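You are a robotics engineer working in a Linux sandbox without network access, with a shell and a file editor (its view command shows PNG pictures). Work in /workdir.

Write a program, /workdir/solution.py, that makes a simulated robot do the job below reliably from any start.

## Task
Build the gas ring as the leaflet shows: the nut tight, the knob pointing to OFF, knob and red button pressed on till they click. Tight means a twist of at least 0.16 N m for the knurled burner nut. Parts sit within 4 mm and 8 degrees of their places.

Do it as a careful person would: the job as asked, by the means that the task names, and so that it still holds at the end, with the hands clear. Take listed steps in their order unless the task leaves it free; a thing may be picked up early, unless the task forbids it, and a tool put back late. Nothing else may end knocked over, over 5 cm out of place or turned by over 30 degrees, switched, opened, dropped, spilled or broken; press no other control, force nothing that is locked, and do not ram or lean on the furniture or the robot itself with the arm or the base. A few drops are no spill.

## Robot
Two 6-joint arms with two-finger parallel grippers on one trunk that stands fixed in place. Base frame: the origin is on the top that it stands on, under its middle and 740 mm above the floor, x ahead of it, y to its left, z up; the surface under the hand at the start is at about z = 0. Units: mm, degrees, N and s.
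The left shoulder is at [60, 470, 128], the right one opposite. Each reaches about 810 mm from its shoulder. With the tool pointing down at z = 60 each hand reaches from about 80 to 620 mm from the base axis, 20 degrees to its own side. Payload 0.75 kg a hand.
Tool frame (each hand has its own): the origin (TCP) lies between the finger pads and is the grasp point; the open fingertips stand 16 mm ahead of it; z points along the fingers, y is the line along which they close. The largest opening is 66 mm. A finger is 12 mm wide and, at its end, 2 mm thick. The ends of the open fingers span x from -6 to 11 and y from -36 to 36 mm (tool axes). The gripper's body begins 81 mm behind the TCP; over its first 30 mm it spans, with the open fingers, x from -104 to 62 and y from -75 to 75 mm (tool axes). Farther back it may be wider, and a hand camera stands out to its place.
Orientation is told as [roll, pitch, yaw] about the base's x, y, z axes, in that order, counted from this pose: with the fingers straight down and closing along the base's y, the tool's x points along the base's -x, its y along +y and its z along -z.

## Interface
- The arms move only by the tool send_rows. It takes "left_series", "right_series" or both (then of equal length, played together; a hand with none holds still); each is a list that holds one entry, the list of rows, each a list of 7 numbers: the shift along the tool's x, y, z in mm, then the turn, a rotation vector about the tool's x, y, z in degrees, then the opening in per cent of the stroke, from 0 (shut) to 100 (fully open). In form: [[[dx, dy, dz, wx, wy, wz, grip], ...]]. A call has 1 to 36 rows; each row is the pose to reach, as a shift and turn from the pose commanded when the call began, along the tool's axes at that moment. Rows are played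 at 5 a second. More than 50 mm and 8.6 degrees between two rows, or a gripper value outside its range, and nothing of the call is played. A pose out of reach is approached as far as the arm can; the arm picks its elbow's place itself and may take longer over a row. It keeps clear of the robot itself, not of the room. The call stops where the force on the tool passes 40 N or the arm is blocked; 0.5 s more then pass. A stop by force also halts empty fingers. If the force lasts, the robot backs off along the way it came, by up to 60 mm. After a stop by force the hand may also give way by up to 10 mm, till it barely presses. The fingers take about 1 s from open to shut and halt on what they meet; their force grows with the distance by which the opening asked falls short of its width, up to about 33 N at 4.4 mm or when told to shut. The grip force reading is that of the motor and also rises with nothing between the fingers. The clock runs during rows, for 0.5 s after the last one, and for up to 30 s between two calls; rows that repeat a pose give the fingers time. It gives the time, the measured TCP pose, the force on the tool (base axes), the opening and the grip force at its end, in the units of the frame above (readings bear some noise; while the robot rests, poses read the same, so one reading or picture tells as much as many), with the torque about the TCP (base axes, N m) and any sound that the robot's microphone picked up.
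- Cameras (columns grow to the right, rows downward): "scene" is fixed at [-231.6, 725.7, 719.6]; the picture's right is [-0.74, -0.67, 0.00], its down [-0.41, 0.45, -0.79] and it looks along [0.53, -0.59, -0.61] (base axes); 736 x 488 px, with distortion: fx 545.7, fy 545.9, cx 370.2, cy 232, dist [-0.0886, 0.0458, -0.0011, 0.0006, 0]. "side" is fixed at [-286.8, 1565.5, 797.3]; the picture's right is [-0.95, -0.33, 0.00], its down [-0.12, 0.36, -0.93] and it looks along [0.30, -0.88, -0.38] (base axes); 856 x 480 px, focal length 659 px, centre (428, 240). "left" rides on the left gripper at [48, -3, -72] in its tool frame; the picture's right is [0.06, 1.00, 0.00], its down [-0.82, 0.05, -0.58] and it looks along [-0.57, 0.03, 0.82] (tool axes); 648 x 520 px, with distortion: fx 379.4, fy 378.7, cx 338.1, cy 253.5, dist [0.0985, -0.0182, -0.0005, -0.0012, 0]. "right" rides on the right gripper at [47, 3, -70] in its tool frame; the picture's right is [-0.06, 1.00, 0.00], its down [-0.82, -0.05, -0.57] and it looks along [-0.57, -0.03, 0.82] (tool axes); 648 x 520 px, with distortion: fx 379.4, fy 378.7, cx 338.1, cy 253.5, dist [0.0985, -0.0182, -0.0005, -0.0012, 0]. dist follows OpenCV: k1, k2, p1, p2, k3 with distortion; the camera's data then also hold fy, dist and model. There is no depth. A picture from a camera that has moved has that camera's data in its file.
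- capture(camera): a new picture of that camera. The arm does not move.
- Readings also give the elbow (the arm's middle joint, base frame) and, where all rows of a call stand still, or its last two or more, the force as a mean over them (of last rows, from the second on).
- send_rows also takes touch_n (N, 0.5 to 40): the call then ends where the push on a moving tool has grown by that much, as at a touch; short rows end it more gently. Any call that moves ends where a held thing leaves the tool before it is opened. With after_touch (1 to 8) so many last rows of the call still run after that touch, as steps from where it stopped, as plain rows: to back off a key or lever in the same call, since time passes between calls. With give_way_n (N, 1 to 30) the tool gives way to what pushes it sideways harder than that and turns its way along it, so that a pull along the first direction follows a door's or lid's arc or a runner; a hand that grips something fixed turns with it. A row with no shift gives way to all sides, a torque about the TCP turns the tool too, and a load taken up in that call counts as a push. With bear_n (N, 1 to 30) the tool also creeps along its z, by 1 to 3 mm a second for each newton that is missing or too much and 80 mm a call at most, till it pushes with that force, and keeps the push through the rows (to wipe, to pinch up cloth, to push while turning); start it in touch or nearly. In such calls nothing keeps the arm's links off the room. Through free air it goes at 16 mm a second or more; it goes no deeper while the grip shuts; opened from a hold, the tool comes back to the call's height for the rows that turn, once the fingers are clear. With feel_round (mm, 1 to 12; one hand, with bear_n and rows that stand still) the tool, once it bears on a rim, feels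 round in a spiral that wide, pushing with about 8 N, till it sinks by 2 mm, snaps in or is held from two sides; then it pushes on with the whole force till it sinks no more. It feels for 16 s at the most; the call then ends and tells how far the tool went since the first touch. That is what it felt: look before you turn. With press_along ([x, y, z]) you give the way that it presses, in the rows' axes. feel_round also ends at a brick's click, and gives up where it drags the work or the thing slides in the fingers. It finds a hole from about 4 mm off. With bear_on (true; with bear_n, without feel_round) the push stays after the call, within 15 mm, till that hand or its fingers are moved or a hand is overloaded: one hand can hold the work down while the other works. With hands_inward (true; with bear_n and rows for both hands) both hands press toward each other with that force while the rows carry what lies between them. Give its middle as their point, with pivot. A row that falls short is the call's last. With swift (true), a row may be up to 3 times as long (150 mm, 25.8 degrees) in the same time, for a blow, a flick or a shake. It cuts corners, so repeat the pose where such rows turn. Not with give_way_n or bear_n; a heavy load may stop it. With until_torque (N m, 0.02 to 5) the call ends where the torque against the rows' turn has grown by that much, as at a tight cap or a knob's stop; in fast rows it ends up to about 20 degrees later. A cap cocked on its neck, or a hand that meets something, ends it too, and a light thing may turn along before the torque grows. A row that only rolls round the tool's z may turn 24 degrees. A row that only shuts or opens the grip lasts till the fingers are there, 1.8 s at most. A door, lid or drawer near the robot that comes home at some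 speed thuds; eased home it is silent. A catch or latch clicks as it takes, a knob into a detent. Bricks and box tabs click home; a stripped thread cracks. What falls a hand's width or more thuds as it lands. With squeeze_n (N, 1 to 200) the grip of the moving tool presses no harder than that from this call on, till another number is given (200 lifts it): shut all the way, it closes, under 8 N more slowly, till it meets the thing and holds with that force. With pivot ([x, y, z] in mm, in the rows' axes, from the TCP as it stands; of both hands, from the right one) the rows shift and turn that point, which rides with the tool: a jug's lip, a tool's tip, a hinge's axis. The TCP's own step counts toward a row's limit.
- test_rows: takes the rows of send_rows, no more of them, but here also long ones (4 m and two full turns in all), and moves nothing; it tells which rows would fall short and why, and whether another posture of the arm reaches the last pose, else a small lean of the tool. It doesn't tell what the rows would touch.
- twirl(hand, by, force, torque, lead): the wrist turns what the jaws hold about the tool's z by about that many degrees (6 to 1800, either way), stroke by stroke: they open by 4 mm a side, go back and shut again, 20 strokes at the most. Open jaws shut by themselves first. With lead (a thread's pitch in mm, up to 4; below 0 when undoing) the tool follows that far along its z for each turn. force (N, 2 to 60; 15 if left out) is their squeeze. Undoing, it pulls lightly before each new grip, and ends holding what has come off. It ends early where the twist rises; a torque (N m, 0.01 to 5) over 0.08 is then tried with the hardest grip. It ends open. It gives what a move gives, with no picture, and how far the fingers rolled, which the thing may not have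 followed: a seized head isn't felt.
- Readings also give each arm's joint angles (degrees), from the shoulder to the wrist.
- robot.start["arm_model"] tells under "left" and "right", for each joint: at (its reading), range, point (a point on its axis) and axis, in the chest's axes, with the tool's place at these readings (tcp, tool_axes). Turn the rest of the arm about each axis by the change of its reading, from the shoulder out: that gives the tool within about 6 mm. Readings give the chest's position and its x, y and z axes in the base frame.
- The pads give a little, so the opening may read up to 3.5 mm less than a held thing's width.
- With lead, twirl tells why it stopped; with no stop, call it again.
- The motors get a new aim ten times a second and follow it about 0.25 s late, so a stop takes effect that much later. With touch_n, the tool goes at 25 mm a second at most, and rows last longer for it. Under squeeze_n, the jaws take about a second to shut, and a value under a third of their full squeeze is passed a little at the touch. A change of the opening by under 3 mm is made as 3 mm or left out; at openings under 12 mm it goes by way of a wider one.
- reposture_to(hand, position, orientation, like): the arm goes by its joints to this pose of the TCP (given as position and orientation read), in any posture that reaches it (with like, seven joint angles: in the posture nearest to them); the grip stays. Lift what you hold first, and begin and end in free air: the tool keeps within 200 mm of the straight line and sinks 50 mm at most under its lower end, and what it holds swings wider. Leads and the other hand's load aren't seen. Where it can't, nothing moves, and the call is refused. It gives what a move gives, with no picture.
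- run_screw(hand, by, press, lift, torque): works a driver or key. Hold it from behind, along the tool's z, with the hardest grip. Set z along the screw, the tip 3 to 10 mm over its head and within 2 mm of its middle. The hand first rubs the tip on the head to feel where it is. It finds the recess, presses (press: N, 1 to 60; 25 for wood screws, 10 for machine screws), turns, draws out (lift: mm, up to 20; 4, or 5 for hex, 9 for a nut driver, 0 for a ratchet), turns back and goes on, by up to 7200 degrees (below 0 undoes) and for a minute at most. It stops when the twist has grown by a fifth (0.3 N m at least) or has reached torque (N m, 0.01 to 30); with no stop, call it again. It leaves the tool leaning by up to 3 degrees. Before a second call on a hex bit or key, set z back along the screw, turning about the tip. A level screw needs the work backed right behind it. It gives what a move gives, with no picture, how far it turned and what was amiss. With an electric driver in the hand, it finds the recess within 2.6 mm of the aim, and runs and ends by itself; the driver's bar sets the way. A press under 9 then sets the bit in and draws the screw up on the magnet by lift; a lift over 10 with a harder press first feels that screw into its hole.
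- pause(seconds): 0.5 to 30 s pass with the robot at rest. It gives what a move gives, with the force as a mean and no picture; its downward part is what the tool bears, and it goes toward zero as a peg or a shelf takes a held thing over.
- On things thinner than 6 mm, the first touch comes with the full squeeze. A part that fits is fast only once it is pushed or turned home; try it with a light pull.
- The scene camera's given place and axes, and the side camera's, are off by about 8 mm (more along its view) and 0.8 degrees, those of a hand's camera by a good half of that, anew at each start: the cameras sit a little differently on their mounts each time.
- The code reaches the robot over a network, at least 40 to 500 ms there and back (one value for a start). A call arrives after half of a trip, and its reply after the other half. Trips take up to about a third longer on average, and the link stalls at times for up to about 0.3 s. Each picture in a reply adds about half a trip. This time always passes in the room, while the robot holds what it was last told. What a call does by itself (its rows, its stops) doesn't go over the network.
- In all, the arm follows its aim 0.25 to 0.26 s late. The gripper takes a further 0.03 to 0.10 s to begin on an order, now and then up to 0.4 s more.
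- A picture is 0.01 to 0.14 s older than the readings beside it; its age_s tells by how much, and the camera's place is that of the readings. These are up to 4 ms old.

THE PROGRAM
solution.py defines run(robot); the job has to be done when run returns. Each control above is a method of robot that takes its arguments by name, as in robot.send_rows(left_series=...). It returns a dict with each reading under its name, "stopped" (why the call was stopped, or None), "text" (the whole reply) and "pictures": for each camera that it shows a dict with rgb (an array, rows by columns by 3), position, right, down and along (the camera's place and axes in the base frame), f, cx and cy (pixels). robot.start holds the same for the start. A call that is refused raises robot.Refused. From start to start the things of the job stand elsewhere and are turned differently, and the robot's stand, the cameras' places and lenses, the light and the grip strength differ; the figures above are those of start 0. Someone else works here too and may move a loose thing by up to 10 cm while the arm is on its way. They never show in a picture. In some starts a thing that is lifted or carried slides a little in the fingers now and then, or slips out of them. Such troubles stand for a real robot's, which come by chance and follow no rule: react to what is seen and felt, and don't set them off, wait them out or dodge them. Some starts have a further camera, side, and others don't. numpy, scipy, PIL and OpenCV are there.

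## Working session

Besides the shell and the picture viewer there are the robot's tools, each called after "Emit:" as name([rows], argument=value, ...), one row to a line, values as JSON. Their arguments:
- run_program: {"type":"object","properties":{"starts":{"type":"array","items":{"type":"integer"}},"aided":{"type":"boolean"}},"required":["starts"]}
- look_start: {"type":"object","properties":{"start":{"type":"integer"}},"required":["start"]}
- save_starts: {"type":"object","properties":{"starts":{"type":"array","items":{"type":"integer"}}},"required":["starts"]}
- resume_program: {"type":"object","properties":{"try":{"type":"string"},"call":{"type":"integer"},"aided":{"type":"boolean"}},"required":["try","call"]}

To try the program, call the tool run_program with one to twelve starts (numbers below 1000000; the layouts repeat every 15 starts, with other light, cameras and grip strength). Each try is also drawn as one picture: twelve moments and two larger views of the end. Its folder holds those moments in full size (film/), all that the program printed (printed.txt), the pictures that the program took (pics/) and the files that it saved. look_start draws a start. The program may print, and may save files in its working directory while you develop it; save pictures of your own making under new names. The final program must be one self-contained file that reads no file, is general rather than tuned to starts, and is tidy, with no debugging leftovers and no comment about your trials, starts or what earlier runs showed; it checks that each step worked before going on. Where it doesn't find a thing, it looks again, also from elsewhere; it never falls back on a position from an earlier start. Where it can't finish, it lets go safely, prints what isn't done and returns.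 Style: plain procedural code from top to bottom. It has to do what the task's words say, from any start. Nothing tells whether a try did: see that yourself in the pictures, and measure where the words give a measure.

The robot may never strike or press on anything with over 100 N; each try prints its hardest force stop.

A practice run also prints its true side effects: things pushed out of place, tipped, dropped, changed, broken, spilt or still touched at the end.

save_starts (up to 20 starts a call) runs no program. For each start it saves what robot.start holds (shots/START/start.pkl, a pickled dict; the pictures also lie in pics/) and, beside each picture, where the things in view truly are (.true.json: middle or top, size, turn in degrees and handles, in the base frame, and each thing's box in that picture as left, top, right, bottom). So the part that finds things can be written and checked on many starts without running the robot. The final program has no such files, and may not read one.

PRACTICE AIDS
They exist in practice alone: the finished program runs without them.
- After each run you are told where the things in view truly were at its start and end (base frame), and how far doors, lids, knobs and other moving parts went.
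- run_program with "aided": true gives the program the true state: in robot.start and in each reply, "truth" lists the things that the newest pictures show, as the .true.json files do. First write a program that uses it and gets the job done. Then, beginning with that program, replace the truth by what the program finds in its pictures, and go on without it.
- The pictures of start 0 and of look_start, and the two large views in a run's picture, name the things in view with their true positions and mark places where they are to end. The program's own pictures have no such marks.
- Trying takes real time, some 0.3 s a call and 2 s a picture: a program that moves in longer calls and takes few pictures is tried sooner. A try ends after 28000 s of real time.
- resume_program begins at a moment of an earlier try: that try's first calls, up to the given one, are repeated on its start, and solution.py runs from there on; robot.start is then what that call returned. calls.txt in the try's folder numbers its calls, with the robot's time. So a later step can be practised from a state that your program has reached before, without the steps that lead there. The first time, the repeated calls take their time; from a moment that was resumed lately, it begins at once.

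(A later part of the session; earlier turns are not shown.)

Emit:
resume_program(try="019_start2", call=279, aided=true)

```text
start 2: the program ran to its end; ended at 1160 s after 403 calls; force stops 0; side effects: ring knob is still touched; picture: runs/022_start2/film.png
truly, at the start (base frame, mm): gas ring stand middle [302.0, 20.0, 48.0], turned -90.0 degrees; steel drip ring middle [342.0, 285.0, 21.0], turned -90.0 degrees; burner cross middle [177.0, -168.0, 18.0], turned 68.0 degrees; burner head middle [191.0, -400.0, 17.0], turned -58.0 degrees; burner head middle [262.0, -275.0, 25.0], turned -90.0 degrees; burner head middle [147.0, -286.0, 17.0], turned -8.0 degrees; burner head middle [446.0, -403.0, 17.0], turned -122.0 degrees; pan support middle [388.0, -160.0, 28.0], turned 0.0 degrees; pan support middle [388.0, -218.0, 29.0], turned 0.0 degrees; pan support middle [388.0, -276.0, 29.0], turned 0.0 degrees; pan support middle [388.0, -334.0, 29.0], turned 0.0 degrees; knurled burner nut middle [172.0, 189.0, 16.0], turned 87.0 degrees; gas knob middle [81.0, 304.0, 13.0], turned -20.0 degrees; igniter button middle [189.0, 282.0, 18.0], turned -90.0 degrees; green parts board middle [307.0, 20.0, 14.0], turned -90.0 degrees; gas ring leaflet middle [577.0, 26.0, 133.0], turned -91.0 degrees
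truly, at the end (base frame, mm): gas ring stand middle [302.0, 20.0, 48.0], turned -90.0 degrees; steel drip ring middle [330.0, 22.0, 70.0], turned 19.0 degrees; burner cross middle [329.0, 20.0, 54.0], turned -3.0 degrees; burner head middle [367.0, 19.0, 69.0], turned 56.0 degrees; burner head middle [331.0, 58.0, 69.0], turned 63.0 degrees; burner head middle [291.0, 23.0, 69.0], turned 149.0 degrees; burner head middle [327.0, -18.0, 69.0], turned -35.0 degrees; pan support middle [391.0, 83.0, 81.0], turned 45.0 degrees; pan support middle [267.0, 82.0, 82.0], turned 133.0 degrees; pan support middle [266.0, -43.0, 86.0], turned -135.0 degrees; pan support middle [392.0, -41.0, 82.0], turned -46.0 degrees; knurled burner nut middle [329.0, 20.0, 72.0], turned 138.0 degrees; gas knob middle [185.0, 20.0, 65.0], turned -90.0 degrees; igniter button middle [189.0, 282.0, 18.0], turned -90.0 degrees; green parts board middle [307.0, 20.0, 14.0], turned -90.0 degrees; gas ring leaflet middle [577.0, 26.0, 133.0], turned -91.0 degrees
2.97  0.27  4.05  0.99  1.91 -0.62] 0.80 0.62
   truth [([391.0, 83.0, 81.0], 45.0, 35), ([266.0, 82.0, 82.0], 133.0, 35), ([266.0, -43.0, 86.0], -135.0, 4), ([388.0, -334.0, 28.0], 0.0, 4)]
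[341]#49 inspect support [ 423.94 -340.23    9.67] 7.10 0.64 0.31
[341]#50 inspect support [ 423.94 -340.23    9.67] 7.10 0.64 0.31
[341] plan right 1.70 10
[344]#51 before pick [ 0.37  0.23  1.05 -0.17 -0.07  0.72] 0.80 0.30
[349] grip 8.70 [ 0.45  1.17 -0.77  0.36 -0.06 -0.25]
[352]#52 in hand [ 3.49 -0.09 -2.9  -0.08  4.31  0.32] [[  0.96 139.  ]]
   truth [([391.0, 83.0, 81.0], 45.0, 35), ([266.0, 82.0, 82.0], 133.0, 35), ([266.0, -43.0, 86.0], -135.0, 4), ([387.0, -333.0, 84.0], 0.0, 6)]
[355]#53 in hand [ 0.07  0.02 -0.43  0.02 -1.39 -0.09] [[  0.96 140.  ]]
[355]#53 seat [ 0.28 -0.65  0.24 -0.01  0.02  0.01] [[ 0.97 88.  ]]
[357]#54 in hand [-0.02  0.01 -0.29 -0.01 -0.83  0.04] [[  0.97 135.  ]]
[357]#54 seat [ 0.36 -0.72  0.41  0.01 -0.01  0.17] [[ 0.96 79.  ]]
   truth [([391.0, 83.0, 81.0], 45.0, 35), ([266.0, 82.0, 82.0], 133.0, 35), ([266.0, -43.0, 86.0], -135.0, 4), ([397.0, -47.0, 108.0], -45.0, 3)]
[364] over [ 0.88 -0.62 23.4  -0.03 -0.09  0.03] F [-6.6 -6.2  1.2] w 8.50
[365] down [-7.29  8.14 13.2   1.37 -0.11  0.52] F [-2.6  2.  21.7] w 8.50
   [366 send_rows] the right tool went since the first touch: [-3.0, 2.5, -4.3]
[366] felt [-9.57 11.21  9.19  1.89 -0.81 -0.55] F [ 1.   7.5 14.8] w 8.50
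[371]#55 verify [-3.19 -0.66  0.67 -0.37  2.75 -0.08] 0.84 0.10
   truth [([391.0, 83.0, 81.0], 45.0, 35), ([267.0, 82.0, 82.0], 133.0, 35), ([266.0, -43.0, 86.0], -135.0, 4), ([392.0, -41.0, 82.0], -46.0, 34)]
checkpoint supports call 371
[382]#56 inspect knob [ 89.18 305.38   2.97] 0.89 0.67 0.51
[382]#57 inspect knob [ 89.18 305.38   2.97] 0.89 0.67 0.51
[384] plan left 0.17 5
[388]#58 before pick [ 0.9  -0.57 -2.17  0.29  0.15 -0.1 ] 0.88 0.76
[393] grip 10.90 [ 0.21  0.61  0.05 -0.02 -0.01 -0.33]
[396]#59 in hand [ 1.15 -0.03 -0.83 -0.31 -3.49  0.34] [[  0.59 346.  ]]
   truth [([80.0, 306.0, 53.0], -20.0, 1)]
[399]#60 in hand [ 1.79  0.02 -1.13 -0.14 -4.39 -0.  ] [[  0.66 344.  ]]
[399]#60 seat [-0.93 -0.13  0.18  0.06 -0.5   0.16] [[  0.62 210.  ]]
[402]#61 in hand [ 0.37 -0.07 -0.42  0.2  -0.85 -0.22] [[  0.7 338. ]]
[402]#61 seat [-0.01  0.35  0.78 -0.04 -0.24 -0.09] [[  0.71 162.  ]]
   truth [([184.0, 19.0, 68.0], -90.0, 9)]
[403] over [-0.51  0.01 10.65 -0.2   0.08  0.21] F [ 0.3 -7.3 -0.9] w 10.90
checkpoint knob call 403
cpu 20 calls 403 shots 62
```

```bash
cd /workdir; cut -c1-140 runs/022_start2/printed.txt | grep -v "^\[[0-9]*\]#[0-9]* inspect head" | grep -v "truth" | head -75
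```

```text
[55] plan right 1.75 20
[58]#2 before pick [ 0.57  0.41 -0.33 -0.02  0.04 -0.07] 0.95 0.83
[63] grip 29.40 [ 0.19  0.54 -0.01  0.09 -0.07 -0.07]
[66]#3 in hand [-0.23 -0.03  0.49  0.07 -1.08  0.05] [[  0.98 128.  ]]
[70]#4 in hand [ 0.03  0.05 -0.32  0.02 -2.01  0.06] [[  0.88 129.  ]]
[70]#4 seat [-0.25 -0.44 -0.39  0.    0.17  0.04] [[  0.86 228.  ]]
[76]#5 in hand [-0.05 -0.03  0.02 -0.01 -0.64  0.11] [[  0.9 129. ]]
[76]#5 seat [-0.27 -0.7  -0.53 -0.02  0.14 -0.  ] [[  0.84 208.  ]]
[83] over [-1.23 -1.36 13.   -0.32  0.15  0.17] F [-0.2 -1.7 -1.1] w 29.40
[84] down [-1.15  2.05  2.45  0.11 -0.19  0.42] F [1.  0.8 4.7] w 29.40
[89]#6 verify [ 0.31  0.62  0.3  -0.53 -0.39 -1.01] 0.87 0.91
[96] plan right 1.21 15
[100]#9 before pick [ 0.17  0.42 -0.25  0.09  0.15 -0.02] 0.88 0.67
[105] grip 29.40 [-0.22  0.12 -0.66  0.11 -0.03  0.02]
[108]#10 in hand [ 0.11 -0.06  0.21 -0.02 -0.56 -0.11] [[  0.98 159.  ]]
[112]#11 in hand [ 0.07  0.01  0.    0.01 -0.76  0.01] [[  0.92 156.  ]]
[112]#11 seat [-0.93 -0.81 -0.89  0.05  0.01  1.15] [[  0.85 100.  ]]
[117]#12 in hand [-0.04 -0.04  0.06 -0.16 -0.01 -0.01] [[  0.91 151.  ]]
[117]#12 seat [-1.3  -0.91 -0.58  0.01  0.02  1.34] [[  0.89 112.  ]]
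[119] over [ 0.22 -0.41 13.02 -0.06  0.01  0.04] F [ 4.   7.1 -0.8] w 29.40
[120] down [-0.03  0.27  0.3  -0.14 -0.28  0.02] F [ 2.   3.8 11.9] w 29.40
[125]#13 verify [-1.29 -1.54  0.21 -0.16  0.09 -0.48] 0.84 0.91
[150] plan right 0.92 5
[154]#16 before pick [-0.32  0.59 -0.3  -0.25  0.29  0.21] 0.89 0.69
[159] grip 28.90 [-0.92  0.1  -0.78  0.24  0.25 -0.18]
[162]#17 in hand [ 0.06 -0.01  0.15  0.09 -1.49  0.11] [[  0.97 153.  ]]
[167]#18 in hand [ 0.08  0.01 -0.06  0.23 -0.23  0.06] [[  0.96 154.  ]]
[167]#18 seat [ 0.37 -2.58 -0.73 -0.01  0.1   2.31] [[  0.69 144.  ]]
[171]#19 in hand [ 0.04 -0.02 -0.09 -0.11 -0.2   0.08] [[  0.92 153.  ]]
[171]#19 seat [-0.22 -2.75 -0.66  0.02  0.13  2.31] [[  0.76 131.  ]]
[172] over [-0.28  0.12 15.06 -0.05 -0.07  0.19] F [-0.7 -3.6 -0.1] w 28.90
[173] down [ 0.12  2.86  2.08  0.35 -0.1   0.27] F [1.7 1.5 6.9] w 28.90
[178]#20 verify [ 0.16 -0.27  1.53 -0.44 -0.34  0.65] 0.93 0.92
[185] plan right 1.52 0
[188]#23 before pick [-0.02 -0.01  0.53 -0.41  0.22 -0.11] 0.95 0.77
[197] grip 29.20 [-0.91  1.13  0.54  0.02  0.02 -0.12]
[200]#24 in hand [ 0.17 -0.09  0.17  0.45 -0.01  0.04] [[  0.98 152.  ]]
[204]#25 in hand [ 0.1   0.04 -0.22  0.17  0.24  0.09] [[  0.97 151.  ]]
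[204]#25 seat [-0.61 -1.02 -0.16 -0.18  0.05 -0.71] [[  0.85 131.  ]]
[208]#26 in hand [ 0.02  0.   -0.    0.06 -0.18  0.11] [[  0.93 151.  ]]
[208]#26 seat [-0.79 -1.41  0.15 -0.02  0.02 -0.76] [[ 0.75 88.  ]]
[211] over [-0.32 -0.28 13.29  0.04 -0.15  0.09] F [ 5.2  9.  -0.4] w 29.20
[212] down [0.04 0.14 0.9  0.36 0.01 0.13] F [ 2.2  1.3 10.3] w 29.20
[217]#27 verify [-0.74 -1.29  1.69  0.15  0.36  0.01] 0.94 0.92
checkpoint heads call 217
[223]#28 inspect support [ 426.04 -161.26   10.18] 4.40 0.79 0.39
[223]#29 inspect support [ 426.04 -161.26   10.18] 4.40 0.79 0.39
[223] plan right 8.24 35
[227]#30 before pick [-0.21  0.65  0.22  0.04  0.52 -0.2 ] 0.89 0.70
[232] grip 8.20 [ 1.05 -0.52  0.41 -0.08  0.32  0.01]
[235]#31 in hand [ 0.2   0.05 -3.72  0.02 -2.17  0.07] [[  0.98 243.  ]]
[238]#32 in hand [ 0.24 -0.02 -0.61  0.02  0.61 -0.03] [[  0.93 241.  ]]
[238]#32 seat [ 0.12 -1.26 -0.14  0.05  0.01 -0.04] [[ 0.6 20. ]]
[241]#33 in hand [-0.2   0.02 -0.14  0.02 -1.39  0.03] [[  0.93 241.  ]]
[241]#33 seat [-0.76 -0.98 -0.06  0.04 -0.02  0.47] [[ 0.53 17.  ]]
[248] over [ 0.86  0.71 25.77  0.45 -0.34  0.25] F [ 0.1  2.4 12.2] w 8.20
[249] down [ 3.33  4.11 25.35  2.27 -1.63  0.07] F [ 0.8  1.4 20.1] w 8.20
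   [250 send_rows] the right tool went since the first touch: [-2.9, -5.1, -4.8]
[250] felt [-1.42 -2.17 20.13 -0.29  0.51  2.92] F [ -6.  -10.1   6.1] w 8.20
[255]#34 verify [ 0.94  1.19  7.25 -0.41 -5.63  3.32] 0.61 0.28
[262]#35 inspect support [ 426.28 -218.76    9.89] 5.60 0.86 0.35
[262]#36 inspect support [ 426.28 -218.76    9.89] 5.60 0.86 0.35
[262] plan right 6.78 35
[267]#37 before pick [ 0.13  0.4   1.1  -0.    0.33  0.19] 0.93 0.69
[272] grip 8.20 [ 1.07 -1.22 -0.41  0.02  0.09  0.12]
[275]#38 in hand [-0.21  0.06 -4.06  0.03 -3.06  0.1 ] [[  0.99 238.  ]]
[280]#39 in hand [-0.03  0.02 -0.49  0.04 -1.03 -0.02] [[  0.95 237.  ]]
[280]#39 seat [ 0.7   0.09 -0.09  0.02  0.02  0.11] [[ 0.52 25.  ]]
[284]#40 in hand [-0.16 -0.01  0.07  0.07 -0.74 -0.1 ] [[  0.98 235.  ]]
[284]#40 seat [ 0.78 -0.19 -0.31  0.11  0.05 -0.04] [[ 0.5 28. ]]
[291] over [ 0.54  0.56 26.    0.25 -0.31  0.07] F [5.8 9.9 2.7] w 8.20
[292] down [ 0.5   3.02 21.34  2.04  0.55 -0.52] F [ 0.4 -4.8 22.4] w 8.40
   [293 send_rows] the right tool went since the first touch: [2.7, -7.0, -4.8]
[293] felt [ 3.64 -3.15 16.59  2.76 -0.01 -4.01] F [0.8 0.  6.6] w 8.20
[298]#41 verify [-1.34  0.29  2.49 -0.61  1.69 -2.8 ] 0.65 0.38
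```

```bash
cd /workdir; ls; wc -l src/*.py; cat src/1_geometry.py src/2_shapes.py
```

```text
__pycache__
ba.py
build.py
cal.py
core.py
dev.py
dv.py
eng.py
harness.py
kin.py
mdl.py
mont.py
off.py
old
pics
plt.py
runs
shots
solution.py
src
start0
sv.py
t1.py
t10.py
t11.py
t12.py
t13.py
t14.py
t2.py
t3.py
t4.py
t5.py
t6.py
t7.py
t8.py
t9.py
v
vm.py
   90 src/1_geometry.py
  136 src/2_shapes.py
  149 src/3_arms.py
  248 src/4_vision.py
   99 src/5_room.py
  146 src/6_survey.py
  148 src/7_parts.py
  134 src/8_handling.py
   12 src/9_run.py
 1162 total
"""Builds the gas ring as its leaflet shows.

The hand cameras are first calibrated against the stand, the mat and the fingers. Each part is then
found by its colour, measured by fitting its shape to the pictures, picked up, measured again in the
fingers and put in its place. Lengths are in mm, angles in degrees, poses are 4 x 4 matrices.
"""
import itertools
from types import SimpleNamespace

import cv2
import numpy as np
from numpy.linalg import inv, norm
from scipy.optimize import least_squares
from scipy.spatial import cKDTree
from scipy.spatial.transform import Rotation

HANDS = ("left", "right")
job = SimpleNamespace()  # the robot and all that is known about it and the table; filled by begin()


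# ---------------------------------------------------------------- geometry

def pose(shift=(0, 0, 0), turn=(0, 0, 0)):
    """Pose from a shift and a rotation vector."""
    T = np.eye(4)
    T[:3, :3] = cv2.Rodrigues(np.radians(np.array(turn, float)))[0]
    T[:3, 3] = shift
    return T


def yaw(angle, shift=(0, 0, 0)):
    return pose(shift, (0, 0, angle))


def pitch(angle, shift=(0, 0, 0)):
    return pose(shift, (0, angle, 0))


def rise(height):
    return pose((0, 0, height))


def apply(T, points):
    return np.asarray(points, float) @ T[:3, :3].T + T[:3, 3]


def turn_of(T):
    return Rotation.from_matrix(T[:3, :3]).as_rotvec(degrees=True)


def nudge(T, step, about=(0, 0, 0)):
    """T shifted by step[:3] and turned by step[3:] about its own point `about`, along the outer axes."""
    centre = apply(T, about)
    return pose(centre + step[:3], step[3:]) @ pose(-centre) @ T


def step_between(A, B):
    """The step that nudges A into B."""
    return np.r_[B[:3, 3] - A[:3, 3], turn_of(B @ inv(A))]


def angle_between(a, b):
    return np.degrees(np.arctan2(norm(np.cross(a, b)), np.dot(a, b)))


def bearing(v):
    return np.degrees(np.arctan2(v[1], v[0]))


def heading(angle):
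    return np.array([np.cos(np.radians(angle)), np.sin(np.radians(angle)), 0])


def project(lens, points):
    """Pixels of points given in the camera's axes."""
    depth = np.maximum(points[..., 2], 1.0)
    x, y = points[..., 0] / depth, points[..., 1] / depth
    k1, k2, p1, p2 = lens.dist[:4]
    r = np.minimum(x * x + y * y, 2.5)
    gain = 1 + k1 * r + k2 * r * r
    return np.stack([lens.fx * (x * gain + 2 * p1 * x * y + p2 * (r + 2 * x * x)) + lens.cx,
                     lens.fy * (y * gain + p1 * (r + 2 * y * y) + 2 * p2 * x * y) + lens.cy], -1)


def on_plane(lens, camera, pixels, height):
    """Where the rays through these pixels meet a level plane; rays that miss it end far away."""
    matrix = np.array([[lens.fx, 0, lens.cx], [0, lens.fy, lens.cy], [0, 0, 1]])
    flat = cv2.undistortPoints(np.array(pixels, float).reshape(-1, 1, 2), matrix, lens.dist).reshape(-1, 2)
    rays = np.c_[flat, np.ones(len(flat))] @ camera[:3, :3].T
    return camera[:3, 3] + rays * ((height - camera[2, 3]) / np.minimum(rays[:, 2], -1e-3))[:, None]
# ---------------------------------------------------------------- shapes

def circle(radius, corners):
    angles = np.arange(corners) * 2 * np.pi / corners
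    return max(radius, 1e-3) * np.c_[np.cos(angles), np.sin(angles)]


def rectangle(x0, x1, y0, y1):
    return np.array([[x0, y0], [x1, y0], [x1, y1], [x0, y1]], float)


def loft(colour, loops, T=np.eye(4)):
    """A solid through (outline, height) loops: outer walls run upward, inner walls downward."""
    vertices = np.concatenate([np.c_[loop, np.full(len(loop), z)] for loop, z in loops])
    n = len(loops[0][0])
    i, j = np.arange(n), (np.arange(n) + 1) % n
    faces = np.concatenate([np.c_[i, j, j + n, i + n] + k * n for k in range(len(loops) - 1)])
    return colour, apply(T, vertices), faces


def lathe(colour, profile, corners=32, T=np.eye(4)):
    return loft(colour, [(circle(r, corners), z) for r, z in profile], T)


def prism(colour, outline, z0, z1, T=np.eye(4), top=None):
    top = outline if top is None else top
    ends = [loop.mean(0) + (loop - loop.mean(0)) * 1e-4 for loop in (outline, top)]
    return loft(colour, [(ends[0], z0), (outline, z0), (top, z1), (ends[1], z1)], T)


def block(colour, x0, x1, y0, y1, z0, z1, T=np.eye(4)):
    return prism(colour, rectangle(x0, x1, y0, y1), z0, z1, T)


def spot(colour, outline, T):
    """A flat mark that faces along the z of T."""
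    return loft(colour, [(outline, 0), (outline.mean(0) + (outline - outline.mean(0)) * 1e-4, 0)], T)


def surface_points(quads, spacing=4.0):
    points = []
    for a, b, c, d in quads:
        s = np.linspace(0, 1, int(max(norm(b - a), norm(c - d)) / spacing) + 2)[:, None, None]
        t = np.linspace(0, 1, int(max(norm(d - a), norm(c - b)) / spacing) + 2)[None, :, None]
        points.append(((a + (b - a) * s) * (1 - t) + (d + (c - d) * s) * t).reshape(-1, 3))
    points = np.concatenate(points)
    return points[np.unique(np.round(points / spacing), axis=0, return_index=True)[1]]


def shape(*solids):
    """Joins solids into a mesh with its edges and a cloud of points on its surface."""
    starts = np.cumsum([0] + [len(solid[1]) for solid in solids])
    vertices = np.concatenate([solid[1] for solid in solids])
    faces = np.concatenate([solid[2] + start for solid, start in zip(solids, starts)])
    colours = np.array([solid[0] for solid in solids for _ in solid[2]])
    quads = vertices[faces]
    normals = np.cross(quads[:, 2] - quads[:, 0], quads[:, 3] - quads[:, 1])
    normals /= norm(normals, axis=1, keepdims=True) + 1e-12
    owner = {(a, b): k for k, face in enumerate(faces) for a, b in zip(face, np.roll(face, -1))}
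    edges = np.array([(a, b, k, owner.get((b, a), k)) for (a, b), k in owner.items()
                      if norm(vertices[a] - vertices[b]) > 0.05 and (a < b or (b, a) not in owner)])
    flatness = np.where(edges[:, 2] == edges[:, 3], 0, (normals[edges[:, 2]] * normals[edges[:, 3]]).sum(1))
    bent = flatness < 0.99999
    return SimpleNamespace(vertices=vertices, faces=faces, colours=colours, normals=normals, edges=edges[bent],
                           sharp=flatness[bent] < 0.82, cloud=surface_points(quads),
                           painted=np.concatenate([[np.ptp(v[:, 2]) < 1e-6] * len(f) for _, v, f in solids]),
                           centre=(vertices.min(0) + vertices.max(0)) / 2)


SOCKET_ANGLES = (45, 135, 225, 315)
KNOB_SPINDLE, BUTTON_SPINDLE = (-142.0, 0.0), (-142.0, -53.6)
SUPPORT_HOLDERS = [(113.5, -180 - 58 * k, 0) for k in range(4)]
HEAD_CUPS = list(itertools.product((-111.3, -47.2), (-360, -295), [0]))
MAT_TOP = 8.0


def stand_solids():
    """The stand about the foot of its ring's axis, with the valve box toward -x."""
    solids = [lathe("blue", [(98.2, 56.3), (108, 56.3), (108, 72.1), (98.2, 72.1), (98.2, 56.3)], 72),
              lathe("blue", [(22.1, 8), (22.1, 30.2), (20, 30.2), (20, 36), (0, 36)], 24),
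              lathe("blue", [(10.1, 15), (10.1, 120)], 16, pitch(-90, (0, 0, 19.8))),
              block("brass", -8.5, 8.5, -8.5, 8.5, 36, 53.1),
              lathe("other", [(2.9, 53.1), (2.9, 70), (0, 70)], 12),
              block("other", -162.5, -114.7, -76.6, 36.8, 0, 33.2),
              lathe("brass", [(5.3, 36.8), (5.3, 69.9), (0, 69.9)], 12, pose((-138.1, 0, 18), (-90, 0, 0)))]
    wall, hole = rectangle(107.9, 138.4, -9.7, 9.7), rectangle(112.8, 133.8, -4.95, 4.95)
    for angle in SOCKET_ANGLES:
        solids += [loft("blue", [(wall, 58.6), (wall, 80), (hole, 80), (hole, 58.6)], yaw(angle)),
                   block("blue", 104.7, 137.5, -9.6, 9.6, 0, 56.3, yaw(angle)),
                   block("blue", 15, 105.7, -6.6, 6.6, 9.2, 18.5, yaw(angle))]
    for x, y in (KNOB_SPINDLE, BUTTON_SPINDLE):
        solids += [lathe("brass", [(8.1, 33.2), (8.1, 37.1), (0, 37.1)], 6, pose((x, y, 0))),
                   lathe("brass", [(2.8, 37.1), (2.8, 46.2), (0, 46.2)], 12, pose((x, y, 0)))]
    return solids


def cross_solids():
    tip = [38.3 * heading(0) + 13 * heading(a) for a in np.linspace(-90, 90, 11)]
    fillet = [(21, 21, 0) + 8 * heading(a) for a in np.linspace(-90, -180, 5)]
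    outline = np.concatenate([apply(yaw(a), tip + fillet) for a in range(0, 360, 90)])[:, :2]
    square = 9.5 * outline / np.abs(outline).max(1, keepdims=True)
    body = loft("rust", [(outline, 0), (outline, 20), (square, 20), (square, 0), (outline, 0)])
    return [body] + [spot("black", circle(8.5, 24), yaw(a) @ pose((38, 0, 20.05))) for a in range(0, 360, 90)]


def finger_solids(width, base=False):
    """The fingers at an opening, in the tool's axes, with or without their bulky bases."""
    solids = []
    for side in (1, -1):
        def section(x0, x1, y0, y1):
            return rectangle(x0, x1, *sorted((side * (width / 2 + y0), side * (width / 2 + y1))))
        solids.append(prism("black", section(-19.4, 18.1, 5, 25.8), -34, 16, top=section(-1.35, 8.6, 0, 2)))
        if base:
            solids.append(prism("black", section(-21, 36, 8, 42), -42, -35))
    return solids


BORE = spot("black", circle(3, 12), pitch(180, (0, 0, -0.05)))
STAND = shape(*stand_solids())
MAT = shape(block("mat", -150, 150, -400, 400, -MAT_TOP, 0))
MAT_FITTINGS = shape(*[block("mat", -15.5, 15.5, -9.5, 9.5, 0, 20, pose(place)) for place in SUPPORT_HOLDERS],
                     *[lathe("mat", [(14, 0), (14, 11), (8.5, 11), (8.5, 0)], 16, pose(place)) for place in HEAD_CUPS])
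RING = shape(lathe("steel", [(56, 0), (90, 0), (96, 24), (104, 24), (104, 26), (94, 26), (88, 3), (59, 3), (59, 20),
                             (56, 20), (56, 0)], 72))
CROSS = shape(*cross_solids())
NUT = shape(lathe("brass", [(3.2, 2.5), (14.3, 2.5), (14.0, 16), (3.2, 16), (3.2, 2.5)]),
            lathe("brass", [(3.2, 2.5), (3.2, 0), (8, 0), (8, 2.5)], 16))
HEAD = shape(lathe("grey", [(7.6, 14.2), (15.3, 14.2), (15.35, 27.2), (14.5, 29.6), (12.6, 31.8), (9.3, 33.7), (0, 34)]),
             lathe("black", [(0, 0), (7.6, 0), (7.6, 14.2)], 24))
SUPPORT = shape(block("black", -10, 10, -4.1, 4.1, 0, 25.5),
                prism("black", np.array([[-75.2, 35.5], [-10, 25.5], [10, 25.5], [10, 44], [-75.2, 44]]), -4.1, 4.1,
                      pose(turn=(90, 0, 0))))
KNOB = shape(lathe("white", [(0, 0), (15.4, 0), (14.8, 13.3), (0, 13.3)]),
             block("white", -15, 15, -5.5, 5.5, 13.3, 26.1),
             spot("red", rectangle(0.4, 13.4, -1.5, 1.5), pose((0, 0, 26.4))), BORE)
BUTTON = shape(lathe("red", [(0, 0), (9.3, 0), (8.9, 18.6), (0, 18.6)]), BORE)
```

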